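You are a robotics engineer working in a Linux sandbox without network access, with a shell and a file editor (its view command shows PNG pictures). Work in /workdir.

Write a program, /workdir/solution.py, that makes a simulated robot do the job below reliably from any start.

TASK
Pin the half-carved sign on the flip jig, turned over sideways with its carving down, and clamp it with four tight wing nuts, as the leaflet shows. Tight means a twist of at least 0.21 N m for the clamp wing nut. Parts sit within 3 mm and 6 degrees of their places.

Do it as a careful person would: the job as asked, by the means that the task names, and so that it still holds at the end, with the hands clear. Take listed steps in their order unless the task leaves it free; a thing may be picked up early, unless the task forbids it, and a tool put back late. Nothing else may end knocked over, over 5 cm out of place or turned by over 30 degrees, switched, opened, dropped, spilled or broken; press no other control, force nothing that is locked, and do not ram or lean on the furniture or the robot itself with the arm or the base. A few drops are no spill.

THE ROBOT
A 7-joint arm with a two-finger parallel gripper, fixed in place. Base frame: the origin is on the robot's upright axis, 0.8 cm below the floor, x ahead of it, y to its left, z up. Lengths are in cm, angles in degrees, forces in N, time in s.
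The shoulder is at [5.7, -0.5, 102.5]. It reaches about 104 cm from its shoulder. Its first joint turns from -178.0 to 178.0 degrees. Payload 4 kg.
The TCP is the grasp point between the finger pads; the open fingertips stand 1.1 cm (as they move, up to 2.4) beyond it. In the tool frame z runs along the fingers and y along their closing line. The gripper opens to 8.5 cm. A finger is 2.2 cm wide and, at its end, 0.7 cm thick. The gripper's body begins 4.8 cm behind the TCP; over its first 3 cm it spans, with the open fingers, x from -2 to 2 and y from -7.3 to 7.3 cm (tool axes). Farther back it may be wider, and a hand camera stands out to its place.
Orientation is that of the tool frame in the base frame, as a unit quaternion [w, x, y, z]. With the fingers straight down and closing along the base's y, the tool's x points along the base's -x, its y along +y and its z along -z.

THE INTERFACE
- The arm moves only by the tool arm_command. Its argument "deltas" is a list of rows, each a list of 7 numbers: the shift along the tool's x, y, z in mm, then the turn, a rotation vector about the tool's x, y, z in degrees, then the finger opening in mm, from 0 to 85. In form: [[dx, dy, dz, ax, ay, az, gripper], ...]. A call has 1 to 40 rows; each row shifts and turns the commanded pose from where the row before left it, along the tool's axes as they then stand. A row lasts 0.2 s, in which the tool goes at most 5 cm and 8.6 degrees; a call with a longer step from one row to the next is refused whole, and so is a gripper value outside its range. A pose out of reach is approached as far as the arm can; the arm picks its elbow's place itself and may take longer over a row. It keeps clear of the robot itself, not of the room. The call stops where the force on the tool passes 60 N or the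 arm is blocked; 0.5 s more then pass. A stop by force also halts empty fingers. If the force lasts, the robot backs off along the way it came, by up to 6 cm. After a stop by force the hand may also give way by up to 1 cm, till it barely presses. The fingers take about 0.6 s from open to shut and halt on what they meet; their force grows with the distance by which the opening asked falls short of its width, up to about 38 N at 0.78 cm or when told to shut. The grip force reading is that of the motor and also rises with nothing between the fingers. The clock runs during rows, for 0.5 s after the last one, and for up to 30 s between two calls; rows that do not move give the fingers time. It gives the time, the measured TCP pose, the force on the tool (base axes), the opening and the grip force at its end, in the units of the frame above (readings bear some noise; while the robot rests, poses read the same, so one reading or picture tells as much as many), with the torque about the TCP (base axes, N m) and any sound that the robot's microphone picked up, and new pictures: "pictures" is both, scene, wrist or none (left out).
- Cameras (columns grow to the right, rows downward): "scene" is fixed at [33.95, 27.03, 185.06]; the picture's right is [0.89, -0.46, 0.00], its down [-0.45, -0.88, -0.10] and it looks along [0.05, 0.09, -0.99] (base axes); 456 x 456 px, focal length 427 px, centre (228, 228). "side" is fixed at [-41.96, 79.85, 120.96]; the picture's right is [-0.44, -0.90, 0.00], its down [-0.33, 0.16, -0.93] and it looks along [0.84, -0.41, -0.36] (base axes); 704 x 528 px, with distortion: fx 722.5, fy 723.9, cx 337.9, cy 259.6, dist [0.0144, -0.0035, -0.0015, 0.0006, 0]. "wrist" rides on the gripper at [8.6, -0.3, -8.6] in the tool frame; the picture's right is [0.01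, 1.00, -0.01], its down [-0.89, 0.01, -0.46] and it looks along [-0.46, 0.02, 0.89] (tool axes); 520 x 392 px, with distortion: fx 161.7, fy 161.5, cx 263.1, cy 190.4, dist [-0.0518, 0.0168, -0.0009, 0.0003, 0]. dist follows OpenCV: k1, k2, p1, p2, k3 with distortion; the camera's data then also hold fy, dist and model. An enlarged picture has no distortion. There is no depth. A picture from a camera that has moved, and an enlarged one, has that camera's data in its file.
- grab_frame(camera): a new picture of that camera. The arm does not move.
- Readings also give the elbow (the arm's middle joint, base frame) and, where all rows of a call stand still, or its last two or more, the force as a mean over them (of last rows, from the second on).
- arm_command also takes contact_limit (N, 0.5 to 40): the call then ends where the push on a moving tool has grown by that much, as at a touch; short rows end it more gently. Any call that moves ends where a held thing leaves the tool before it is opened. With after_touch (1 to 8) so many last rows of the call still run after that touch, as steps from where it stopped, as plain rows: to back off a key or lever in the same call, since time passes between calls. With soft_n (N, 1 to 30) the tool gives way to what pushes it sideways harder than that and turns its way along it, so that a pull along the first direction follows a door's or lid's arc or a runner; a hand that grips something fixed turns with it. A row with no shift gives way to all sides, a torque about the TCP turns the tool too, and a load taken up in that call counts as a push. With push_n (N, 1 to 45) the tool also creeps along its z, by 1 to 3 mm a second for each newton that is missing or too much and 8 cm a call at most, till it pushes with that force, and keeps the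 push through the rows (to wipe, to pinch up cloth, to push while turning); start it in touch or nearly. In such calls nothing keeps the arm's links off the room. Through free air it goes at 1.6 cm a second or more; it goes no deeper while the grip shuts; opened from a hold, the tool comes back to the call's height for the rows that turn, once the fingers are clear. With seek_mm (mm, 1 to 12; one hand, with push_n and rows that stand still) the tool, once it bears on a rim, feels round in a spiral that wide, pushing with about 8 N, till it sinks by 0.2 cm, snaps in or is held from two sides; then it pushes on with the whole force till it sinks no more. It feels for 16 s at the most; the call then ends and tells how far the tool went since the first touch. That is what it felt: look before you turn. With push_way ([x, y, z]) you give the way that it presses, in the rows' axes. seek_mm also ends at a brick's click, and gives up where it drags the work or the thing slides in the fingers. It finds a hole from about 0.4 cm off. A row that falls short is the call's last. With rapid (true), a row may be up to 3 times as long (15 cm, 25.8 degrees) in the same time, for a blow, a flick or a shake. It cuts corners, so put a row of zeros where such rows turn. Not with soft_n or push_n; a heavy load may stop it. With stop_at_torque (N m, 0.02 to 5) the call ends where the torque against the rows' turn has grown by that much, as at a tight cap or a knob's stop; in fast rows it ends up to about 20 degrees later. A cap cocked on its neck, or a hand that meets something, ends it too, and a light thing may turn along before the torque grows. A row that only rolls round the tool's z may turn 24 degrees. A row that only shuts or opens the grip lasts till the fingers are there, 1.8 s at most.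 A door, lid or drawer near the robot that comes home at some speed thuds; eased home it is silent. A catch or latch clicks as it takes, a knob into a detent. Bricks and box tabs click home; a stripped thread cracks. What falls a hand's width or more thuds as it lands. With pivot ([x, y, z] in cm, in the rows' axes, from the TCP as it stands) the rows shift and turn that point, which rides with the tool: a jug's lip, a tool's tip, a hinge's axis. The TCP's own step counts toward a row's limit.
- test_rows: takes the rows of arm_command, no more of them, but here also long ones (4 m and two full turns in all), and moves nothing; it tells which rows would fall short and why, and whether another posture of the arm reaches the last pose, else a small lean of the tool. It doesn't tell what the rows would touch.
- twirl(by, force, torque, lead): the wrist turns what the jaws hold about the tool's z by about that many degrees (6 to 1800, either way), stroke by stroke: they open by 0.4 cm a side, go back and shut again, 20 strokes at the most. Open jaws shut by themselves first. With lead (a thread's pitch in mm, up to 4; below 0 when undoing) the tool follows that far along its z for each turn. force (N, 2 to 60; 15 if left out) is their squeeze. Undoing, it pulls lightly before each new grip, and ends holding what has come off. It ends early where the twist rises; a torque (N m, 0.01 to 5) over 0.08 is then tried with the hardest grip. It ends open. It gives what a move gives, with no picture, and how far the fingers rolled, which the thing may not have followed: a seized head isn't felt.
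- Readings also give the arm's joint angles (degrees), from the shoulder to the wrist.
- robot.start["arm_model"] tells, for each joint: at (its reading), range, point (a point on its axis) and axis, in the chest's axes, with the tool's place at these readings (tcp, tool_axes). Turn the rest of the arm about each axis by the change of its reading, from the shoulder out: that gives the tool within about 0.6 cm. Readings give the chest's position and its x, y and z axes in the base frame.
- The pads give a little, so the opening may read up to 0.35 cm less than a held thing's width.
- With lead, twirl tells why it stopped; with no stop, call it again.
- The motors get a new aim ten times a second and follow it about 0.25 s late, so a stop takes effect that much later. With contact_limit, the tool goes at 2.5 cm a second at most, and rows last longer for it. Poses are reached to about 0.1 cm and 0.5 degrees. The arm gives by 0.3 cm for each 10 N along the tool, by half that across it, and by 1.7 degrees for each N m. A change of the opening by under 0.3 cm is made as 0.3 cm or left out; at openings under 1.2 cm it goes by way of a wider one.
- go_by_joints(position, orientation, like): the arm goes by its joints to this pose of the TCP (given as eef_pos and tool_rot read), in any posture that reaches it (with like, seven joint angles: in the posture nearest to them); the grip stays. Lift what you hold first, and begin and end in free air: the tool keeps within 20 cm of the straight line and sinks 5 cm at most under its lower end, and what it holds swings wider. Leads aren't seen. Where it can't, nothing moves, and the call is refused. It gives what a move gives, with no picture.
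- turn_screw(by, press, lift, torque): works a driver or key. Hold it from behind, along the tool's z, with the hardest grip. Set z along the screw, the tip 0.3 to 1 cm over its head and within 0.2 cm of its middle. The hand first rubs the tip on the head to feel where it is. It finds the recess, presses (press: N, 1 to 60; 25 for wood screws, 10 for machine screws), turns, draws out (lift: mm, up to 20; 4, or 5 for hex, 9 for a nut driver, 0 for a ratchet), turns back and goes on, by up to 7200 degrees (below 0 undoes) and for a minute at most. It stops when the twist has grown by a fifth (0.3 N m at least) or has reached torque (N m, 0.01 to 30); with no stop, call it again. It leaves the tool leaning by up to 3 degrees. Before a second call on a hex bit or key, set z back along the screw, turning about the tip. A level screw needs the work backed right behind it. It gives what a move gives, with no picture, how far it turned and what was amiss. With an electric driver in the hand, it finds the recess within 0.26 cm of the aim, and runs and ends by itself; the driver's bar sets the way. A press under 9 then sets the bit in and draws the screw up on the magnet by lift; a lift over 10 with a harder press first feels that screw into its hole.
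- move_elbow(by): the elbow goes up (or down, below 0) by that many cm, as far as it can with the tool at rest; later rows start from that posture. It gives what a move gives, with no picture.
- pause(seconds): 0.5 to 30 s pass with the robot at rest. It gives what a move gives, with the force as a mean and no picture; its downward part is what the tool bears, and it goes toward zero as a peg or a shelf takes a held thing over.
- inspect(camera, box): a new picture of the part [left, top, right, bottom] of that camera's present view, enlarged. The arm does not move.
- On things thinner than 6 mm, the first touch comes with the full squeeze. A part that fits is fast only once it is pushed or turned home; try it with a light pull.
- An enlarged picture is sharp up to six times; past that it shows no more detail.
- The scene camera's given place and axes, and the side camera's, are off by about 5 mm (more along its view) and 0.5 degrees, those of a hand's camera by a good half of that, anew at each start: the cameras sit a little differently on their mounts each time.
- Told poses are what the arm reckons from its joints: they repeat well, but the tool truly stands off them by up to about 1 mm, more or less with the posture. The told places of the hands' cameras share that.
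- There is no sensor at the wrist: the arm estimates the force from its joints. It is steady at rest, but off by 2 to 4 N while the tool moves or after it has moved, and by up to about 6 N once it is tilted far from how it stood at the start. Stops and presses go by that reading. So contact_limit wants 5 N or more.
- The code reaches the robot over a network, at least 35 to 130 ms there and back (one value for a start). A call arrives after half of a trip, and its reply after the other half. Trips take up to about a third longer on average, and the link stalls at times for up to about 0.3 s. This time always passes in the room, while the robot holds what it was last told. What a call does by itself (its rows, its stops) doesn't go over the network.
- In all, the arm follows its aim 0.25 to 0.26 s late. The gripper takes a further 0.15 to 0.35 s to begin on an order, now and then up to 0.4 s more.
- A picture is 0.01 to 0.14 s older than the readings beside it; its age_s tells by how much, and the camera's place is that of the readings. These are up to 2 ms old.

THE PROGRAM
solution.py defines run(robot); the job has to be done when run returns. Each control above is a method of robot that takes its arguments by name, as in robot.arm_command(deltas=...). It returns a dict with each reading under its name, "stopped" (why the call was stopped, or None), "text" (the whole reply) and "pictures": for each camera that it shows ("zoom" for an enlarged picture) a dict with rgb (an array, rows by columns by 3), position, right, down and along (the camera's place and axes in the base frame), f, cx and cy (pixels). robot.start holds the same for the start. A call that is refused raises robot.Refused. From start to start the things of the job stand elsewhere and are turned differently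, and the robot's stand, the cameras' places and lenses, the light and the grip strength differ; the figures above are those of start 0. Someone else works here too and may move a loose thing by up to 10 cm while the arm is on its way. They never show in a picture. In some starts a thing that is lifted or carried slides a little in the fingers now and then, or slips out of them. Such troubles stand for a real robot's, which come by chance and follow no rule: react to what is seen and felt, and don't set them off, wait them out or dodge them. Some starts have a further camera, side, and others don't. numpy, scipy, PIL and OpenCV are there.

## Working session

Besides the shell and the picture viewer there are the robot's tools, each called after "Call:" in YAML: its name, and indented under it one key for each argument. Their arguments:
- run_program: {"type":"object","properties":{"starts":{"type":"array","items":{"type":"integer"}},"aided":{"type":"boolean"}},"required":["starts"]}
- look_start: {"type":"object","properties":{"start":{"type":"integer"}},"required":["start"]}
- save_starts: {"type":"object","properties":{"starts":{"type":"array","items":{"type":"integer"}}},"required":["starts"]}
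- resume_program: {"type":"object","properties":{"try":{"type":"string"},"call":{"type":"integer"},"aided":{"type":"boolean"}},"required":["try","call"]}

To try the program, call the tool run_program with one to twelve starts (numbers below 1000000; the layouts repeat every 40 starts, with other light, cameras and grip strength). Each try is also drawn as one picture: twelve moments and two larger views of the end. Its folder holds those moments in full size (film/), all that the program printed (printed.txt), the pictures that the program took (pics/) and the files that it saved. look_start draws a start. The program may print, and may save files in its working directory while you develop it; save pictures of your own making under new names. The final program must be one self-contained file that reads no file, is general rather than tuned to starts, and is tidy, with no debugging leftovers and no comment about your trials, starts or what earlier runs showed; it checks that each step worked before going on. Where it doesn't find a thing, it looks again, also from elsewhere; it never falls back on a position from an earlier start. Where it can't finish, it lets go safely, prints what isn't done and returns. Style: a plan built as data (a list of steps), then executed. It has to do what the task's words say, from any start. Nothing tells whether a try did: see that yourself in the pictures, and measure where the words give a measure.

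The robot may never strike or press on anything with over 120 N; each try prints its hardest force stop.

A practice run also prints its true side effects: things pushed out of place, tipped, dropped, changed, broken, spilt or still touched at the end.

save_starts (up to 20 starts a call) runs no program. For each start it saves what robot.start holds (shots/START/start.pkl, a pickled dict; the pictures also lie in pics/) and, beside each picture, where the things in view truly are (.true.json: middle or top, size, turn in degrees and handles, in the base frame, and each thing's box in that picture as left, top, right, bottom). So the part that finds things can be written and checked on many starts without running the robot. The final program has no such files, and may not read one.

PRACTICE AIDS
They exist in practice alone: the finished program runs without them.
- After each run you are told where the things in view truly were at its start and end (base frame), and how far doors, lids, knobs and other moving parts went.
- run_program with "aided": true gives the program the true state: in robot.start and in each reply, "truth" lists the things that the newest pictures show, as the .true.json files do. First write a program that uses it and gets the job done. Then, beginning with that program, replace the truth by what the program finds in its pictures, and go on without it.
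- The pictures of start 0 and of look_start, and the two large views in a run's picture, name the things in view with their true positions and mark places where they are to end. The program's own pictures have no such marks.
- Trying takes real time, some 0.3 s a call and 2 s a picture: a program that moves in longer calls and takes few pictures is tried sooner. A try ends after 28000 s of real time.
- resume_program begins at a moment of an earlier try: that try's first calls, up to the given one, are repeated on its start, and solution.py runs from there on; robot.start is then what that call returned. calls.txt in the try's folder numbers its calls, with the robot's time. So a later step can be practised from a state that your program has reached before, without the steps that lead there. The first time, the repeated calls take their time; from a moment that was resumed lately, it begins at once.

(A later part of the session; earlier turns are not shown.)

```bash
cd /workdir && cat src/40_arm.py src/50_bench.py
```

```text
# ---------------------------------------------------------------- the arm

class Arm:
    """Moves the tool and takes pictures.

    Pose, joints and opening are the latest readings; aim is where the motors are taken to pull the tool.
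    """

    MAST_ANGLE = 112  # beyond this angle of its first joint the arm would meet the camera mast
    YIELD = 0.02  # cm by which the tool yields away from the robot for each N that it pushes down

    def __init__(self, robot):
        self.robot = robot
        self.read(robot.start)
        self.aim, self.asked_opening = self.pose, min(self.opening, 8.5)
        model = robot.start["arm_model"]
        points, axes = np.array([*model["point"], model["tcp"]]), np.array(model["axis"])
        self.shoulder = robot.start["chest position"] + np.array([*points[0, :2], points[1, 2]])
        self.foot = self.shoulder[2] - 28.5
        self.upper, self.fore, self.hand = (abs((points[k + 1] - points[k - 1]) @ axes[k]) for k in (2, 4, 6))
        self.limits = np.array(model["range"])
        self.limits[0, 1] = self.MAST_ANGLE
        self.stretch = self.upper + self.fore - 0.6
        pictures = robot.start["pictures"]
        self.scene = Camera("scene", pictures["scene"], slack(0.6, 1.2, 0.6, 0.6))
        self.wrist = Camera("wrist", pictures["wrist"], slack(0.4, 0.6, 0.4, 0.4))
        self.mount = inv(self.pose) @ told_pose(pictures["wrist"])

    def read(self, reply):
        w, x, y, z = reply["tool_rot"]
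        self.pose = frame(Rotation.from_quat([x, y, z, w]).as_matrix(), reply["eef_pos"])
        self.joints, self.opening = np.array(reply["joint angles"]), reply["width"]
        self.force, self.torque = np.array(reply.get("mean force", reply["ft_force"])), np.array(reply["ft_torque"])
        return reply["stopped"]

    def look(self, camera, points, margin=0.0, screens=()):
        """An enlarged picture of the space round these points."""
        on_hand = camera is self.wrist
        pose = self.pose @ self.mount if on_hand else told_pose(camera.lens)
        points = np.reshape(points, (-1, 1, 3)) + box(both(margin), both(margin), [0]) @ pose[:3, :3].T
        reply = self.robot.inspect(camera=camera.name, box=camera.window(pose, points.reshape(-1, 3)))
        hand = Thing((fingers_shape if on_hand else hand_shape)(round(self.opening, 1)), self.pose)
        return View(camera, reply["pictures"]["zoom"], [hand, *screens])

    def to_wrist(self, pose):
        """The line from the shoulder to the wrist with the tool at this pose."""
        return pose[:3, 3] - self.hand * pose[:3, 2] - self.shoulder

    def posture(self, pose):
        """Joint angles that reach the pose with the elbow high, and how awkward they are; or None."""
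        line = self.to_wrist(pose)
        length = norm(line)
        if length > self.stretch + 0.01 or norm(line[:2]) < 20:
            return None
        side = unit(np.cross(Z, line))
        along = (self.upper ** 2 - self.fore ** 2 + length ** 2) / (2 * length)
        out = np.sqrt(self.upper ** 2 - along ** 2) * np.cross(unit(line), side)
        for swivel in (0, 15, -15, 30, -30, 45, -45, 60, -60):
            elbow = along * unit(line) + apply(turn(line, swivel), out)
            upper, fore = unit(elbow), unit(line - elbow)
            hinge = unit(np.cross(upper, fore))
            first = min(self.ball_angles(np.column_stack([np.cross(hinge, upper), hinge, upper])),
                        key=lambda q: abs(q[2]))
            forearm = np.column_stack([np.cross(hinge, fore), hinge, fore])
            last = self.ball_angles(forearm.T @ pose[:3, :3] * (-1, -1, 1))[0]
            joints = np.array([*first, angle_between(upper, fore), *last]) * (1, 1, -1, 1, -1, 1, -1)
            room = np.minimum(joints - self.limits[:, 0], self.limits[:, 1] - joints).min()
            if room > 3 and joints[5] > 12 and elbow[2] > -8:
                cramped = max(0, 20 - room) + max(0, 25 - joints[5])
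                return joints, abs(swivel) / 20 + cramped / 10 + (joints[6] / 130) ** 2
        return None

    @staticmethod
    def ball_angles(r):
        """Both sets of turns about z, y and z that make up a rotation."""
        a, b, c = heading(r[:2, 2]), angle_between(r[:, 2], Z), heading((-r[2, 0], r[2, 1]))
        return [(a, b, c), (wrap(a + 180), -b, wrap(c + 180))]

    def leaned(self, pose, about, spare=0.0):
        """The pose, leaned about a point as little as brings it within reach."""
        axis = np.cross(about - self.shoulder, Z)
        for angle in np.arange(0, 60, 0.5):
            leaned = turn(axis, angle, about) @ pose
            if norm(self.to_wrist(leaned)) <= self.stretch - spare:
                break
        return leaned

    def drawn_in(self, pose):
        """The pose, shifted level toward the robot if it is out of reach."""
        line = self.to_wrist(pose)
        excess = norm(line[:2]) - np.sqrt(self.stretch ** 2 - line[2] ** 2)
        return shift(-max(excess, 0) * unit(line * (1, 1, 0))) @ pose

    def raised(self, pose, height):
        return self.drawn_in(shift(Z * max(0, height - pose[2, 3])) @ pose)

    def command(self, rows, **options):
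        """Run rows of six numbers, or of seven with the opening in cm; tell why they stopped."""
        for first in range(0, len(rows), 40):
            deltas = []
            for row in rows[first:first + 40]:
                self.asked_opening = row[6] if len(row) > 6 else self.asked_opening
                self.aim = self.aim @ shift(row[:3]) @ turn(row[3:6], norm(row[3:6]))
                deltas.append((np.array([*row[:6], self.asked_opening]) * (10, 10, 10, 1, 1, 1, 10)).tolist())
            stopped = self.read(self.robot.arm_command(deltas=deltas, **options))
            self.aim = between(self.aim, self.pose, 0.35 if self.is_at(self.aim) and not stopped else 1)
            if stopped:
                return stopped
        return None

    def step(self, goal, stride=3.0, turning=7.0, via=(), **options):
        """Go straight toward a pose, by at most stride cm and turning degrees a row."""
        rows = []
        for start, end in zip([self.aim, *via], [*via, goal]):
            way, spin = end[:3, 3] - start[:3, 3], turn_vector(start, end)
            count = int(max(norm(way) / stride, norm(spin) / turning)) + 1
            rows += [[*(way @ (start @ turn(spin, norm(spin) * k / count))[:3, :3] / count), *(spin / count)]
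                     for k in range(count)]
        return self.command(rows, **options)

    def miss(self, goal):
        return norm(goal[:3, 3] - self.pose[:3, 3])

    def is_at(self, goal):
        return self.miss(goal) < 0.25 and norm(turn_vector(self.pose, goal)) < 1.2

    def move(self, goal, stride=3.0, turning=7.0, via=()):
        """Go straight to a pose through free air."""
        for path in (via, (), ()):
            stopped = self.step(goal, stride, turning, path)
            if stopped:
                raise Trouble(f"the arm was stopped ({stopped})")
            if self.is_at(goal):
                return
        raise Trouble("the arm fell short of a pose")

    def settle(self, goal, marks):
        """Creep to a pose until these points of the tool frame are closely where that pose puts them."""
        for tolerance in np.linspace(0.05, 0.1, 10):
            self.step(goal, 0.5, 3.0)
            if norm((apply(goal, marks) - apply(self.pose, marks)) * (1, 1, 0.5), axis=1).max() < tolerance:
                return

    def feel(self, goal, limit=7, stride=0.4):
        """Go straight to a pose, but stop at a touch; tell whether there was one."""
        return bool(self.step(goal, stride, 2.0, contact_limit=limit))

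    def reach(self, goal, stride=0.4):
        """Feel the way to a pose; tell whether the tool got there."""
        return any(not self.feel(goal, limit, stride) or self.miss(goal) < 0.25 for limit in (7, 5))

    @property
    def outward(self):
        return unit((self.pose[:3, 3] - self.shoulder) * (1, 1, 0))

    def steering(self, over, force):
        """Rows that keep the fingertips over their place in a pose while the push changes to a force."""
        tips, aside = fingertip(0) * Z, self.force * (1, 1, 0)
        way = apply(over, tips) - apply(self.pose, tips) + 0.015 * max(0, norm(aside) - 4) * unit(aside)
        way -= self.YIELD * (force - self.force[2]) * self.outward
        return [[*(way * (0.5, 0.5, 0)) @ self.pose[:3, :3], 0, 0, 0]] * 2

    def press(self, force, over=None, seek=0):
        """Push down, keeping over a pose if one is given; on a rim, feel round for the hole within seek mm.
        Beyond the 45 N that can be asked, the push is slanted so that 45 N are its share along the slant."""
        share = min(1.0, 45 / force)
        way = -share * Z - np.sqrt(1 - share ** 2) * self.outward
        rows = [[0] * 6] * 3 if over is None else self.steering(over, force)
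        self.command(rows + [[0] * 6] * 4, push_n=min(force, 45), push_way=(way @ self.pose[:3, :3]).tolist(),
                     **({"seek_mm": seek} if seek else {}))

    def press_down_to(self, goal, most=52):
        """Push ever harder until the tool has sunk to a pose, then ease off; tell how far it falls short."""
        for force in (10, 15, 21, 27, 33, 39, 45, 45, 48, 52, 52):
            there = self.pose[2, 3] < goal[2, 3] + 0.12
            self.press(force, goal)
            if there or force >= most:
                break
        for force in np.linspace(force, 3, int(force / 10) + 2)[1:]:
            self.press(float(force), goal)
        return self.pose[2, 3] - goal[2, 3]

    def grip(self, opening, rows=1):
        """Bring the fingers to an opening, over so many rows."""
        openings = np.linspace(self.opening, opening, rows + 1)[1:].clip(0, 8.5)
        self.command([[0] * 6 + [width] for width in openings] + [[0] * 6])

    def rise(self, height):
        if self.pose[2, 3] < height - 0.5:
            self.step(self.raised(self.aim, height))

    def can_slide_to(self, goal, most_roll=120):
        """Whether a straight move gets to a pose in its good posture."""
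        found = self.posture(goal)
        if found is None:
            return False
        change = np.abs(found[0] - self.joints)
        sweep = abs(wrap(heading(self.to_wrist(goal)) - heading(self.to_wrist(self.pose))))
        return self.joints[5] > 10 and sweep < 60 and change[2] < 55 and change[4] < 80 and change[6] < most_roll

    def swing_to(self, goal, splits=2):
        """Go to a pose in free air, in a good posture."""
        found = self.posture(goal)
        if found is None or self.can_slide_to(goal, 90):
            return self.move(goal)
        if self.can_slide_to(goal, 360):
            self.step(self.aim @ turn(Z, (self.joints[6] - found[0][6]) / 2), turning=8.5)
            return self.move(goal)
        x, y, z, w = map(float, Rotation.from_matrix(goal[:3, :3]).as_quat())
        self.rise(goal[2, 3] + 5)
        try:
            self.read(self.robot.go_by_joints(position=self.raised(goal, goal[2, 3] + 5)[:3, 3].tolist(),
                                              orientation=[w, x, y, z], like=found[0].tolist()))
            self.aim = self.pose
        except self.robot.Refused:
            if splits:
                sweep = wrap(heading(self.to_wrist(goal)) - heading(self.to_wrist(self.pose)))
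                halfway = turn(Z, sweep / 2, self.shoulder) @ between(self.pose, turn(Z, -sweep, self.shoulder) @ goal, 0.5)
                self.swing_to(self.drawn_in(halfway), splits - 1)
                self.swing_to(goal, splits - 1)
        self.move(goal)

    def travel(self, goal, height):
        """Go to a pose by way of a safe height."""
        self.rise(height)
        self.swing_to(self.raised(goal, height))
        if not self.is_at(goal):
            self.move(goal)


def hand_down(origin, camera_side):
    """The tool pose with the fingers straight down and the hand camera toward this heading."""
    return standing(origin, camera_side) @ turn(X, 180)


# ---------------------------------------------------------------- finding things

SURE = {JIG: 0.6, BOARD: 0.55, SIGN: 0.6, LEAFLET: 0.45, CLAMP: 0.6, NUT: 0.45, PIN: 0.45}

COUNT = {PIN: len(HOLES), CLAMP: len(STUDS), NUT: len(STUDS)}

USUAL_LIES = {
    CLAMP: [turn(Z, yaw) for yaw in range(0, 360, 8)],
    NUT: [turn(Z, yaw) for yaw in range(0, 180, 15)],
    PIN: [turn(Z, yaw) @ turn(X, 90) for yaw in range(0, 180, 6)]}
ODD_LIES = {
    CLAMP: [turn(Z, yaw) @ turn(X, pitch) @ turn(Y, roll) for yaw in range(0, 360, 8) for pitch, roll in
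            ((0, 90), (0, -90), (0, 180), (22, 0), (-22, 0), (0, 40), (0, -40), (0, 135), (0, -135))],
    NUT: [turn(Z, yaw) @ turn(X, tilt) @ turn(Z, spin) for spin in range(0, 180, 30)
          for tilt in (30, 60, 85, 120, 152, 180) for yaw in range(0, 360 if tilt < 180 else 30, 15)],
    PIN: []}


class Bench:
    """What is known of the things on the bench.

    Loose parts lie about, fitted ones are on the jig, and the held one has its pose in the tool frame.
    """

    def __init__(self, arm):
        self.arm = arm
        self.level, self.scale = arm.foot, None
        self.jig = self.board = self.leaflet = self.sign = self.stand = self.held = None
        self.loose, self.fitted, self.first_chart = [], {}, None

    @property
    def safe_height(self):
        return self.level + 16.5

    def things(self, but=None):
        known = [self.jig, self.board, self.leaflet, self.stand, self.sign, *self.loose, *self.fitted.values()]
        return [thing for thing in known if thing and thing is not but]

    def assembly(self):
        """The jig with the sign and the clamps that are on it, as one thing."""
        things = [thing for thing in (self.jig, *self.fitted.values()) if thing.shape in (JIG, SIGN, CLAMP)]
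        solids = [self.jig.to_own(thing.to_base(solid)) for thing in things for solid in thing.shape.solids]
        return Thing(Shape(solids, step=0.5) if len(things) > 1 else JIG, self.jig.pose, self.scale)

    def move_jig(self, seen):
        """Take the jig, with all that is on it, to stand where it was seen."""
        change = standing([*seen.origin[:2], self.jig.origin[2]], heading(seen.pose[:3, 0])) @ inv(self.jig.pose)
        for thing in (self.jig, *self.fitted.values()):
            thing.pose = change @ thing.pose

    def carriers(self):
        return [thing for thing in self.things() if thing.shape in (JIG, BOARD, SIGN)]

    def ground(self, spot):
        """The height of what a part would lie on at this spot."""
        column = np.array([(*spot[:2], self.level + z) for z in np.arange(0, 8, 0.04)])
        return max(column[carrier.distance(column) < 0.02, 2].max(initial=self.level) for carrier in self.carriers())

    def settled(self, part, view):
        """The part, shifted along the line of sight to each height at which it could be lying."""
        grounds = {self.ground(part.middle + 3 * toward(angle)) for angle in range(0, 360, 90)} | {self.level}
        for ground in grounds:
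            middle = view.at_height(part.middle, ground + part.middle[2] - part.corners[:, 2].min())
            if any(self.ground(middle + 0.4 * toward(angle)) == ground for angle in range(0, 360, 90)):
                yield part.at(shift(middle - part.middle) @ part.pose)

    def clearance(self, body, but=None, enough=2.0):
        """The distance of a body from the bench top and the things on it."""
        points = body.to_base(np.vstack([body.shape.points, body.shape.corners]))
        least = min(enough, points[:, 2].min() - self.level)
        for thing in self.things(but):
            near = points[norm(points - thing.middle, axis=1) < thing.radius + enough + 2]
            if len(near) and least > -0.5:
                corners = thing.corners
                least = min(least, thing.distance(near).min(), body.distance(corners[::len(corners) // 30 + 1]).min())
        return least

    def charts(self):
        """Charts of the bench: by the scene camera with the arm aside, then by the hand camera."""
        arm = self.arm
        for camera, azimuth, radius in ((arm.scene, -55, 31), (arm.wrist, 10, 52), (arm.wrist, 40, 50),
                                        (arm.wrist, 70, 52)):
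            place = np.array([*(arm.shoulder + radius * toward(azimuth))[:2], self.level + 28])
            arm.travel(hand_down(place, azimuth), place[2] - 2)
            view = arm.look(camera, place - 28 * Z, 500)
            middle = view.at_height(view.eye + view.pose[:3, 2], self.level)
            chart = Chart(view, middle, 80 if camera is arm.scene else 45, 0.4)
            self.first_chart = self.first_chart or chart
            yield chart

    def search(self, name, finder, *arguments):
        for chart in self.charts():
            found = finder(chart, *arguments)
            if found:
                return found
        raise Trouble(f"{name} is not to be seen")

    def find_wooden(self, chart, shape, heights, known, attitudes=(np.eye(4),)):
        """A wooden thing, wherever the chart shows warm colours apart from the known things."""
        view, clear = chart.view, chart.clear_of(known)
        scales, size = ([self.scale], 0.0) if self.scale else ([0.94, 1.0, 1.06], 0.03)
        warmth = np.maximum(chart.tone[..., 0] - chart.tone[..., 2] + 0.5, 0) * clear
        guesses = [Thing(shape, standing(view.at_height(spot, self.level + height), yaw) @ attitude, scale)
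                   for spot in islice(chart.peaks(warmth, 4, 12), 5) for yaw in range(0, 180, 5)
                   for height, scale, attitude in product(heights, scales, attitudes)]
        room = slack(1, 0.3 if shape is SIGN else 0, 0, 3, size)
        found = [fit(guess, [view], room, 0.6) for guess in chart.search(guesses, 8, 10)
                 if all(norm((guess.origin - other.middle)[:2]) > 12 for other in known)]
        if not found:
            return None
        rough = best_of(found)
        close = self.arm.look(view.camera, rough.corners, 2)
        ways = [fit_around(rough.at(rough.pose @ turn(Z, yaw) @ attitude), [close], room, 1)
                for yaw in (0, 90, 180, 270) for attitude in attitudes]
        best = best_of(ways)
        if shape is SIGN:
            best = max(ways, key=lambda sign: rate(sign, [close], SIGN.drawn))
        if shape is JIG:
            best = max((best, best.at(best.pose @ turn(Z, 180))), key=lambda jig: redness(close, jig.to_base(ARROWS)))
        return best if rate(best, [close]) > SURE[shape] else None

    def find_again(self, chart, thing):
        """A large thing that may have been shifted since it was last seen."""
        room = slack(1, 0, 0, 3)
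        guesses = [thing.at(thing.pose @ turn(Z, yaw)) for yaw in range(-60, 61, 4)]
        rough = best_of(fit(guess, [chart.view], room, 0.6) for guess in [thing, *chart.search(guesses, 13, 6)])
        found = fit_around(rough, [self.arm.look(chart.view.camera, rough.corners, 2)], room, 1)
        return found if found.score > SURE[BOARD] else None

    def find_leaflet(self, chart):
        """The leaflet on its easel, by its busy print and its outline."""
        green = chart.tone[..., 1]
        print_work = np.abs(green - cv2.GaussianBlur(green, (0, 0), 2)) * chart.clear_of([self.jig])
        spots = [chart.view.at_height(spot, self.level + LEAFLET.middle[2])
                 for spot in islice(chart.peaks(print_work, 8, 20), 3)]
        guesses = [Thing(LEAFLET, standing(spot, heading(spot) - 90 + yaw) @ shift(-LEAFLET.middle))
                   for spot in spots for yaw in range(-45, 46, 3)]
        best = best_of(fit(guess, [chart.view], slack(1, 1, 0, 3), 0.6) for guess in chart.search(guesses, 14, 6))
        return best if best.score > SURE[LEAFLET] else None

    def calibrate(self):
        """Measure the jig's size and height and the true poses of both cameras, all against each other."""
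        arm, wrist, jig = self.arm, self.arm.wrist, self.jig
        from_above = arm.look(arm.scene, jig.corners, 2)
        azimuth = heading(jig.origin - arm.shoulder)
        arm.grip(5.0)
        sightings = []
        for roll, out, aside, up in ((0, -2, 0, 17), (-80, 2, 3, 10), (0, 3, 0, 9), (80, -7, -3, 10)):
            place = jig.origin + out * toward(azimuth) + aside * toward(azimuth + 90) + up * Z
            arm.travel(arm.drawn_in(hand_down(place, azimuth + roll)), place[2])
            view = arm.look(wrist, jig.to_base(box(both(7), both(12), (0, 3))), 1)
            if not sightings:
                jig = fit_around(jig, [view], slack(1, 2, 0, 2), 2)
            sightings.append((jig, view))
            if roll == 0:
                pads = Thing(pads_shape(arm.asked_opening + 0.025), arm.pose)
                of_pads = arm.look(wrist, pads.corners, 0.7)
                of_pads.screens = []

        def try_fix(offset):
            wrist.fix = shift(offset)
            adjust([(pads, of_pads)], {wrist: wrist.doubt}, 0.25)
            return rate(pads, [of_pads]), wrist.fix

        wrist.fix = max(map(try_fix, product((-0.45, 0, 0.45), repeat=3)), key=lambda result: result[0])[1]
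        views = [view for _, view in sightings]
        room = slack(1, 1, 0.1, 2, 0.03)
        jig = fit_around(jig, views, room, 1)
        for reach in (0.4, 0.2):
            adjust([(jig, view) for view in views] + [(pads, of_pads)], {jig: room, wrist: wrist.doubt}, reach)
        if min(rate(jig, [view]) for view in views) < SURE[JIG]:
            raise Trouble("the hand camera's pictures of the jig don't agree")
        self.jig, self.scale = jig.at(swing(jig.pose[:3, 2], Z, jig.origin) @ jig.pose), jig.scale
        self.level = jig.origin[2] - JIG_HEIGHT * jig.scale
        seen = fit_around(self.jig, [from_above], slack(2, 2, 0.3, 2), 3)
        arm.scene.fix = inv(from_above.told) @ self.jig.pose @ inv(seen.pose) @ from_above.pose

    def recognise(self, views, spot, shapes, span):
        """The small part that shows at a spot, however it lies."""
        first = views[0]
        chart = Chart(first, spot, span + 6, 0.1)
        sight = spot + np.outer(np.linspace(-4, 4, 25), unit(first.eye - spot))
        room = slack(0.5, 0.5 if len(views) > 1 else 0.03, 8, 10)
        found = []
        for lies, keep in ((USUAL_LIES, 4), (ODD_LIES, 14)):
            for shape in shapes:
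                guesses = [Thing(shape, shift(spot) @ attitude @ shift(-shape.middle), self.scale)
                           for attitude in lies[shape]]
                found += [fit(part, views, room, 0.25) for guess in chart.search(guesses, span, keep)
                          if guess.distance(sight).min() < 0.6 for part in self.settled(guess, first)]
            found = [part for part in found if part.score > SURE[part.shape]]
            if any(map(plain, found)):
                break
        return best_of(found) if found else None

    def in_reach(self, chart):
        """The cells of a chart in which loose parts are looked for."""
        way = chart.points - self.arm.shoulder
        known = [thing for thing in self.things() if thing.shape in (LEAFLET, *COUNT)]
        return (np.abs(norm(way[..., :2], axis=2) - 64) < 34) & (way[..., 1] > -0.45 * way[..., 0]) & chart.clear_of(known)

    def bright_spots(self, chart):
        """The spots that are brighter than the bench top round them."""
        bright, within = chart.tone.min(axis=2), self.in_reach(chart)
        bare = within & chart.clear_of(self.things())
        bare &= np.abs(bright - np.median(bright[bare & (norm(chart.points - self.board.origin, axis=2) < 25)])) < 0.3
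        total, weight = (cv2.GaussianBlur(layer.astype(np.float32), (0, 0), 15) for layer in (bright * bare, bare))
        excess = np.clip(bright - (total + 1e-4) / (weight + 1e-5), 0, 0.5)
        return islice(chart.peaks(excess * within, 0.8, 2, 0.03), 40)

    def changed_spots(self, chart):
        """The small spots that don't look as they did at first."""
        change = norm(chart.tone - Chart(self.first_chart.view, chart.middle, chart.count * chart.cell + 0.01, chart.cell).tone,
                      axis=2)
        change = cv2.morphologyEx(change, cv2.MORPH_TOPHAT, np.ones((11, 11)))
        return islice(chart.peaks(change * self.in_reach(chart), 0.6, 2.5, 0.03), 20)

    def find_parts(self, chart, spots, shapes):
        """The parts of these shapes, not known yet, that lie at these spots."""
        known, parts = [thing for thing in self.things() if thing.shape in COUNT], []
        for spot in spots:
            spot = chart.view.at_height(spot, self.ground(spot) + 1)
            certain = [part.shape for part in known] + [part.shape for part in parts if plain(part)]
            missing = [shape for shape in shapes if certain.count(shape) < COUNT[shape]]
            if missing and all(part.distance(spot[None])[0] > 0.7 for part in parts):
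                part = self.recognise([self.arm.look(chart.view.camera, spot, 6.5, self.things())], spot, missing, 3)
                if part and all(norm((part.middle - other.middle)[:2]) > 1.5 for other in known + parts):
                    parts.append(part)
        return parts

    def find_standing_pins(self, chart):
        """The pins that stand in the holes of the clamp board."""
        pins = []
        for (x, y), end in product(BOARD_HOLES, (1, -1)):
            pin = Thing(PIN, self.board.place((x, end * y, -BOARD_HOLE_DEPTH)), self.scale)
            view = self.arm.look(chart.view.camera, pin.middle, 3, self.things())
            pins.append(fit_around(pin, [view], slack(0.5, 0, 1), 0.6))
        return [pin for pin in pins if pin.score > SURE[PIN]]

    def find_loose(self, chart, wanted):
        """Take stock of the loose parts anew; give those of the wanted shape."""
        def lacks(shape):
            return sum(thing.shape is shape for thing in self.things()) < COUNT[shape]

        def add(parts):
            for part in sorted(parts, key=lambda part: -part.score):
                if lacks(part.shape):
                    self.loose.append(part)

        if chart.view.camera is self.arm.scene:
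            self.loose = []
        add(self.find_parts(chart, self.bright_spots(chart), (CLAMP, NUT)))
        if lacks(PIN):
            add(self.find_standing_pins(chart))
        if lacks(wanted) and chart.view.camera is self.arm.scene:
            add(self.find_parts(chart, self.changed_spots(chart), [wanted]))
        return [part for part in self.loose if part.shape is wanted]


def plain(thing):
    """Whether a thing shows so well that no other reading of the pictures need be tried."""
    return thing.score > SURE[thing.shape] + 0.15


def redness(view, points):
    colours = view.colours(points)
    return (colours[:, 0] - 2 * colours[:, 1] + colours[:, 2]).max()


def survey(bench):
    """Find the jig, measure the cameras on it, and find the boards beside it."""
    bench.jig = bench.search("the jig", bench.find_wooden, JIG, [JIG_HEIGHT], [])
    bench.calibrate()
    bench.board = bench.search("the clamp board", bench.find_wooden, BOARD, [BOARD_HEIGHT * bench.scale], [bench.jig])
    bench.leaflet = bench.search("the leaflet", bench.find_leaflet)
    find_sign(bench)


def find_sign(bench):
    bench.sign = bench.search("the sign", bench.find_wooden, SIGN, [STAND_HEIGHT + SIGN_HALF[2]],
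                              [bench.jig, bench.board, bench.leaflet], (np.eye(4), turn(Y, 180)))
    x, y, _ = bench.sign.origin
    bench.stand = Thing(stand_shape(STAND_HEIGHT), standing((x, y, bench.level), heading(bench.leaflet.pose[:3, 0])))


def survey_again(bench):
    """Find the large things anew, and forget where the loose parts were."""
    bench.loose = []
    bench.move_jig(bench.search("the jig", bench.find_again, bench.assembly()))
    bench.board = bench.search("the clamp board", bench.find_again, bench.board)
    if SIGN not in bench.fitted:
        find_sign(bench)
```

```bash
cd /workdir && cat src/60_parts.py src/65_pins.py
```

```text
# ---------------------------------------------------------------- handling small parts

Hold = namedtuple("Hold", "closing point depth spare width penalty")
Hold.__doc__ = """A way to hold a part: the closing line, the point between the pads, how far the fingertips
pass that point, how much of that depth can be spared, the width, and how much worse than the best it is."""

GRIP_WIDTHS = {PIN: (0.3, 0.9), CLAMP: (1.6, 7.0), NUT: (0.8, 3.2), SIGN: (0.6, 1.5)}


def cheapest(options, price):
    """The best of the options, which are (known cost, item) pairs, as such a pair.
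    price(item) gives an item's further cost and its final form, or None if it won't do."""
    best = np.inf, None
    for cost, item in sorted(options, key=lambda option: option[0]):
        if cost >= best[0]:
            break
        priced = price(item)
        if priced and cost + priced[0] < best[0]:
            best = cost + priced[0], priced[1]
    return best


def hand_at(pose, opening):
    return Thing(hand_shape(round(opening, 1)), pose)


def effort(bench, pose, opening, need, wish, but=None):
    """How awkward and cramped a pose is for the arm; None if it has less clearance than it needs."""
    posture = bench.arm.posture(pose)
    if posture is None:
        return None
    room = bench.clearance(hand_at(pose, opening), but, wish)
    return posture[1] + 3 * (wish - room) / wish if room >= need else None


def go(bench, goal):
    """Go to a pose over the things on the bench, and round the leaflet."""
    arm, height = bench.arm, bench.safe_height

    def free(a, b):
        steps = int(max(norm(b[:3, 3] - a[:3, 3]) / 2, norm(turn_vector(a, b)) / 15)) + 2
        return all(bench.clearance(hand_at(between(a, b, k / steps), arm.opening)) > 1 for k in range(1, steps))

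    if not bench.held and arm.miss(goal) < 12 and arm.can_slide_to(goal) and free(arm.pose, goal):
        return arm.move(goal)
    arm.rise(height)
    above = arm.raised(goal, height)
    if not free(arm.pose, above):
        for pose in (arm.pose, above):
            line = (pose[:3, 3] - arm.shoulder) * (1, 1, 0)
            arm.swing_to(shift(-max(norm(line) - 55, 0) * unit(line) + 3 * Z) @ pose)
    arm.travel(goal, height)


def view_from(bench, point, sides, margin, out=0.0, but=None):
    """A close picture of a point by the hand camera, from about one of these sides."""
    arm = bench.arm

    def price(option):
        side, up = option
        pose = arm.leaned(hand_down(point + up * Z + out * toward(side), side), point, 0.5)
        cost = effort(bench, pose, arm.asked_opening, 1.0, 1.5)
        return cost is not None and (cost + norm(turn_vector(arm.pose, pose)) / 180, pose)

    _, pose = cheapest([(abs(off) / 15 + up / 4, (side + off, up))
                        for side, off, up in product(sides, (0, 25, -25, 50, -50, 90, -90), (7.5, 11, 15))], price)
    if pose is None:
        raise Trouble("there is no room for a close look")
    go(bench, pose)
    return arm.look(arm.wrist, point, margin, bench.things(but))


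def toe_known(clamp, views):
    """The clamp with its long toe where the views show it; None if they don't tell."""
    points, tangents = CLAMP.points, CLAMP.tangents
    steps = (points[:, 2] < CLAMP_STEP - 0.02) & (np.abs(tangents[:, 1]) < 0.5)
    ways = [fit(clamp.at(clamp.pose @ turn(Z, yaw)), views, slack(0.1, 0.1, 1, 1), 0.08) for yaw in (0, 180)]
    first, second = (rate(way, views, steps) for way in ways)
    return ways[int(second > first)] if abs(first - second) > 0.1 else None


def examine(bench, part):
    """Measure a loose part in close pictures from two sides."""
    bench.arm.grip(max(bench.arm.asked_opening, 7.0 if part.shape is CLAMP else 4.0))
    lengthwise = heading(part.pose[:3, 1])
    views = [view_from(bench, part.middle, (side, side + 180), part.radius + 1, out, part)
             for side, out in ((lengthwise + 90, 4), (lengthwise, 0))]
    found = fit_around(part, views, slack(0.5, 0.5, 4, 6), 0.6)
    if not plain(found) and part.shape is not PIN:
        found = best_of(filter(None, [found, bench.recognise(views[::-1], part.middle, [part.shape], 2)]))
    if min(rate(found, [view]) for view in views) < SURE[part.shape] - 0.12 or found.score < SURE[part.shape]:
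        raise Trouble("a part is not where it was seen")
    if part.shape is PIN and found.tilt > 45:
        found = min((found, found.at(found.pose @ turn(X, 180, PIN.middle * found.scale))),
                    key=lambda pin: plan_grasp(bench, pin)[0])
    if part.shape is CLAMP:
        found = toe_known(found, views) or toe_known(found, [
            view_from(bench, found.middle, [heading(found.middle - views[0].eye)], part.radius, 6, part), *views])
        if not found:
            raise Trouble("the pictures don't show which toe of a clamp is the long one")
    bench.loose[bench.loose.index(part)] = found
    return found


def holds(part):
    """The ways in which a loose part can be held."""
    x, y, z = part.pose[:3, :3].T
    size, hinge = part.scale, unit(np.cross(z, Z))
    level_lines = [toward(angle) for angle in range(0, 180, 15)]
    if part.shape is PIN and part.tilt < 30:
        return [Hold(line, part.to_base(2.9 * Z), 1.15 * size, 0.8, 0.6 * size, 0) for line in level_lines]
    if part.shape is PIN:
        return [Hold(hinge, part.to_base(2.9 * Z), 0.3, 0.8, 0.6 * size, 0)]
    if part.shape is CLAMP:
        return [Hold(x, part.to_base(1.2 * Z), 0.85, 0.8, 2 * CLAMP_HALF_WIDTH * size, 0),
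                Hold(y, part.to_base(1.6 * Z), 1.0, 0.8, 2 * CLAMP_HALF_LENGTH * size, 4),
                Hold(z, part.to_base(1.0 * Z), 0.8, 1.0, CLAMP_HEIGHT * size, 8)]
    if part.tilt < 12:
        return [Hold(x, part.to_base(0.95 * Z), 0.7, 0.3, 2 * NUT_WING * size, 0)] + [
            Hold(line, part.to_base(0.95 * Z), 0.45, 0.2, (1.3 + 1.6 * abs(line @ x)) * size, 12 + 4 * abs(line @ x))
            for line in (y, *level_lines) if abs(line @ x) < 0.9]
    return [Hold(line, part.to_base(0.45 * Z), 0.8, 0.7, 2 * NUT_WING * size, 12 * abs(line @ z))
            for line in (hinge, *level_lines)]


def plan_grasp(bench, part):
    """The cost of the best grasp of a loose part, and its tool pose and opening."""
    def pose_for(hold, side, lean):
        across = side * hold.closing
        along = apply(turn(across, lean), unit(across * across[2] - Z))
        return frame(np.column_stack([np.cross(across, along), across, along]),
                     hold.point + (hold.depth - fingertip(hold.width)) * along)

    def price(option):
        hold, pose, gap = option
        opening = min(hold.width + gap, 8.5)
        if bench.arm.posture(pose) is None:
            return None
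        lift = 0.0
        while lift <= hold.spare:
            lifted = shift(lift * Z) @ pose
            room = min(bench.clearance(hand_at(lifted, width), part, 0.3) for width in (hold.width, opening))
            if room > 0.12:
                cost = effort(bench, lifted, opening, 0.12, 0.3, part)
                free = all(bench.clearance(hand_at(lifted @ shift(-back * Z), opening), part) > 0.1 for back in (0.7, 1.5, 3))
                return cost is not None and free and (cost + lift / hold.spare, (lifted, opening))
            lift += max(0.17 - room, 0.08)
        return None

    options = []
    asides = {PIN: [0], CLAMP: [0, 1.2, -1.2], NUT: [0, 0.7, -0.7]}[part.shape]
    for hold, side, lean in product(holds(part), (1, -1), range(-60, 61, 5)):
        if abs(hold.closing[2]) < 0.75:
            pose = pose_for(hold, side, lean)
            askew = angle_between(pose[:3, 2], -part.pose[:3, 2])
            options += [(hold.penalty + askew / 10 + min(askew, 5) / 3 + 1.3 - gap + 4 * abs(aside),
                         (hold, pose @ shift(aside * X), gap)) for gap, aside in product((1.3, 0.7), asides)]
    return cheapest(options, price)


def check_grip(bench, shape):
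    least, most = GRIP_WIDTHS[shape]
    if not least < bench.arm.opening / bench.scale < most:
        bench.held = None
        raise Trouble("the hand doesn't hold the part")


def grasp(bench, part):
    """Close the fingers on a loose part."""
    arm = bench.arm
    _, plan = plan_grasp(bench, part)
    if plan is None:
        raise Trouble("there is no room to grasp a part")
    pose, opening = plan
    arm.grip(opening)
    go(bench, pose @ shift(-3.5 * Z))
    if rate(fit(part, [view := arm.look(arm.wrist, part.corners, 0.5, bench.things(part))], slack(0.1, 0.05), 0.15),
            [view]) < 0.3:
        raise Trouble("a part is no longer where it was measured")
    for back in (0.8, 0):
        if arm.feel(pose @ shift(-back * Z)) and arm.miss(pose) > 0.3:
            raise Trouble("the fingers met something on their way to a part")
    if part.shape is PIN and part.tilt > 45:
        arm.press(5)
    arm.grip(0)
    check_grip(bench, part.shape)
    held = part.at(inv(arm.pose) @ part.pose)
    bench.held = held.at(shift(-held.middle[1] * Y) @ held.pose)
    bench.loose.remove(part)


def pick(bench, part):
    arm = bench.arm
    part = examine(bench, part)
    CHECK(part)
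    grasp(bench, part)
    arm.step(arm.raised(arm.pose, arm.pose[2, 3] + 2.5), stride=0.6)
    check_grip(bench, part.shape)


def lay_down(bench):
    """Set the held part down on a free place of the clamp board, as nearly upright as it can be."""
    arm, held, board = bench.arm, bench.held, bench.board
    others = [part.middle for part in bench.loose] + [bench.jig.origin]
    options = []
    for x, y in product(range(-6, 7, 3), range(-9, 10, 3)):
        spot = board.to_base((x, y, 0))
        cost = (max(0, 8 - min(norm(spot - other) for other in others)) + max(0, norm(spot - arm.shoulder) - 70)
                + max(abs(x), abs(y) - 3) / 4)
        options.append((cost, spot))
    spots = sorted(options, key=lambda option: option[0])[:8]

    def price(option):
        spot, attitude = option
        part = held.at(attitude @ held.pose)
        pose = shift([*(spot - part.middle)[:2], spot[2] - part.corners[:, 2].min()]) @ attitude
        drop = max(0, spot[2] + 0.1 - hand_at(pose, arm.opening).corners[:, 2].min())
        pose = shift(drop * Z) @ pose
        cost = effort(bench, shift(0.4 * Z) @ pose, arm.opening + 1.2, 0.4, 0.5) if drop < 0.6 else None
        if cost is None or bench.clearance(held.at(shift(0.8 * Z) @ pose @ held.pose)) < 0.7:
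            return None
        return cost + 3 * drop, pose

    attitudes = [(abs(lean), hand_down(np.zeros(3), side) @ turn(Y, lean))
                 for side, lean in product(range(0, 360, 20), range(-65, 66, 5))]
    wanted = 90 if held.shape is PIN else 0
    _, pose = cheapest([(cost + abs(held.at(attitude @ held.pose).tilt - wanted) / 5 + lean / 30, (spot, attitude))
                        for (cost, spot), (lean, attitude) in product(spots, attitudes)], price)
    if pose is None:
        raise Trouble("there is no room to lay a part down")
    go(bench, shift(2 * Z) @ pose)
    check_grip(bench, held.shape)
    arm.feel(shift(-0.05 * Z) @ pose, stride=0.25)
    bench.loose.append(held.at(arm.pose @ held.pose))
    let_go(bench)


def let_go(bench, gap=1.2):
    arm = bench.arm
    arm.grip(arm.opening + gap)
    bench.held = None
    arm.step(arm.drawn_in(arm.pose @ shift(-3.5 * Z)), stride=1.0)


def is_held_well(held):
    """Whether a part is held from above and, if it is a nut, by the tips of its wings."""
    return (180 - held.tilt < {PIN: 60, CLAMP: 30, NUT: 3.5}[held.shape]
            and (held.shape is not NUT or abs(held.pose[1, 0]) > 0.98))


def fetch(bench, shape, seats, wound=0):
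    """Take up a part so that it can be brought to one of these poses, regrasping it if need be.
    Give the tool pose that brings it there, with the arm's last joint wound to about this angle."""
    arm = bench.arm

    def price(seat):
        pose = seat @ inv(bench.held.pose)
        leaned = arm.leaned(pose, seat[:3, 3])
        lean = angle_between(pose[:3, 2], leaned[:3, 2])
        cost = effort(bench, leaned, arm.opening + 1.2, 0.1, 0.2) if lean < 6.5 else None
        return cost is not None and (cost + lean + abs(arm.posture(leaned)[0][6] - wound) / 30, leaned)

    for _ in range(5):
        parts = [part for part in bench.loose if part.shape is shape] or bench.search("a part", bench.find_loose, shape)
        costs = [plan_grasp(bench, part)[0] - 20 * (bench.jig.distance(part.middle[None])[0] < 3) for part in parts]
        if min(costs) == np.inf:
            parts = [other for other in bench.loose if any(norm(other.middle - part.middle) < 7 for part in parts)]
            costs = [plan_grasp(bench, part)[0] for part in parts]
        pick(bench, parts[np.argmin(costs)])
        if bench.held.shape is shape and is_held_well(bench.held):
            _, pose = cheapest([(0, seat) for seat in seats], price)
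            if pose is not None:
                return pose
        lay_down(bench)
    raise Trouble("a part could not be got into a good grip")


def look_at_held(bench, room=None):
    """Measure how the held part lies in the fingers."""
    arm, held = bench.arm, bench.held
    check_grip(bench, held.shape)
    part = held.at(arm.pose @ held.pose)
    view = arm.look(arm.wrist, part.corners, 0.6)
    found = fit(part, [view], slack(0.03, 0.03, 0.5, 1) if room is None else room, 0.15)
    if found.score < SURE[held.shape]:
        free = slack((0.4, 0.05), 0.4, (2, 10), 3, axes=arm.pose)
        slid = [arm.pose @ shift((x, 0, z)) @ turn(Y, angle, held.middle) @ held.pose
                for x, z, angle in product((0, -0.4, 0.4), (0, -0.3, 0.4), (0, -15, 15))]
        found = best_of([found] + [fit(held.at(pose), [view], free, 0.25) for pose in slid])
        if found.score < SURE[held.shape] - 0.15:
            raise Trouble("the part doesn't lie in the fingers as it should")
    bench.held = found.at(inv(arm.pose) @ found.pose)
    bench.held.score = found.score


def look_at_jig(bench, point):
    """The jig as the hand camera shows it round a point."""
    arm, room = bench.arm, slack(0.3, 0.06, 0.03, 1)
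    held = [bench.held.at(arm.pose @ bench.held.pose)] if bench.held else []
    view = arm.look(arm.wrist, point + 2 * arm.pose[:3, 0], 7, bench.loose + held)
    whole = fit_around(bench.assembly(), [view], room, 0.6)
    if whole.score < SURE[JIG]:
        whole = best_of([whole, fit_around(whole, [view], slack(1, 0.06, 0.03, 5), 2.4)])
    if whole.score < SURE[JIG] - 0.15:
        raise Trouble("the jig is not where it was")
    bench.move_jig(whole)
    view.screens += bench.fitted.values()
    jig = fit(bench.jig.at(whole.pose), [view], room / 3, 0.12)
    DEBUG('whole', whole.score, jig.score, jig.to_base(bench.jig.to_own(point)) - point)
    bench.move_jig(jig)
    return jig


def line_up(bench, mouth, yaw=None):
    """Bring the held part by sight to just over a point of the jig. Give the tool pose with the part there."""
    arm = bench.arm
    look_at_held(bench)
    jig = look_at_jig(bench, bench.jig.to_base(mouth))
    part = arm.pose @ bench.held.pose
    attitude = swing(part[:3, 2], Z) @ part if yaw is None else jig.pose @ turn(Z, yaw)
    pose = arm.leaned(frame(attitude[:3, :3], jig.to_base(mouth)) @ inv(bench.held.pose), jig.to_base(mouth))
    arm.step(shift(0.7 * Z) @ pose, 0.5, 3.0)
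    arm.settle(shift(0.25 * Z) @ pose, [bench.held.origin])
    return pose


# ---------------------------------------------------------------- the jig and its pins

def bring_jig_in_reach(bench):
    """If a stud is too far off for the upright hand, draw the jig a little nearer by its nearest stud."""
    arm, tops = bench.arm, bench.jig.to_base([(*stud, STUD_HEIGHT) for stud in STUDS])
    near, *_, far = sorted(tops, key=lambda top: norm(top - arm.shoulder))
    way = arm.drawn_in(hand_down(far + 3 * Z, 0))[:3, 3] - far - 3 * Z
    if norm(way) < 0.7:
        return
    pose = min((hand_down(near + 0.8 * Z, heading(way) + side) for side in (90, -90)),
               key=lambda pose: effort(bench, pose, 2.4, 0.2, 1) or np.inf)
    arm.grip(2.4)
    go(bench, shift(2.5 * Z) @ pose)
    if not arm.reach(pose):
        raise Trouble("the fingers met something on their way to a stud")
    arm.grip(0)
    arm.step(shift(unit(way) * min(norm(way) + 0.5, 3.5)) @ pose, stride=0.3)
    let_go(bench)
    survey_again(bench)


def press_home(bench, top, most):
    """Press with the shut fingertips on what stands up to most cm over a point.
    Tell how far it still stands over that point."""
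    arm = bench.arm
    arm.grip(0)

    def price(side):
        pose = arm.leaned(hand_down(top + fingertip(0) * Z, side), top, 0.5)
        cost = effort(bench, shift(0.5 * Z) @ pose, 0, 0.2, 0.3)
        return cost is not None and (cost + norm(turn_vector(arm.pose, pose)) / 90, pose)

    _, pose = cheapest([(0, side) for side in range(0, 360, 15)], price)
    if pose is None:
        raise Trouble("there is no room to press a part home")
    go(bench, shift((most + 0.4) * Z) @ pose)
    arm.feel(shift(-0.8 * Z) @ pose, stride=0.25)
    proud = arm.press_down_to(pose)
    arm.step(arm.raised(arm.aim, arm.aim[2, 3] + 3))
    return proud


def insert_pin(bench, hole):
    arm, mouth = bench.arm, (*hole, 0)
    seats = [bench.jig.place(mouth) @ turn(Z, yaw) for yaw in range(0, 360, 15)]
    go(bench, shift(2 * Z) @ fetch(bench, PIN, seats))
    for seek in (0, 2, 3):
        pose = line_up(bench, mouth)
        arm.press(8 if seek else 4, seek=seek)
        goal = frame(pose[:3, :3], [*(arm.pose if seek else pose)[:2, 3], pose[2, 3] - PIN_DEPTH])
        if arm.press_down_to(goal, most=15) < PIN_DEPTH - 0.25:
            break
        arm.move(shift(2 * Z) @ pose)
    else:
        raise Trouble("a pin doesn't find its hole")
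    let_go(bench)
    arm.rise(pose[2, 3] + 3.5)
    bench.fitted[PIN, hole] = Thing(PIN, bench.jig.place((*hole, -PIN_DEPTH)), bench.scale)


def fit_pin(bench, hole):
    """Put a pin into a hole of the jig and press it home."""
    if (PIN, hole) not in bench.fitted:
        insert_pin(bench, hole)
    proud = press_home(bench, bench.fitted[PIN, hole].to_base(PIN_LENGTH * Z), PIN_DEPTH)
    DEBUG('proud', proud)
    if proud < -0.4:
        del bench.fitted[PIN, hole]
        raise Trouble("there is no pin in the hole")
    if proud > 0.2:
        raise Trouble("a pin isn't home in its hole")
```

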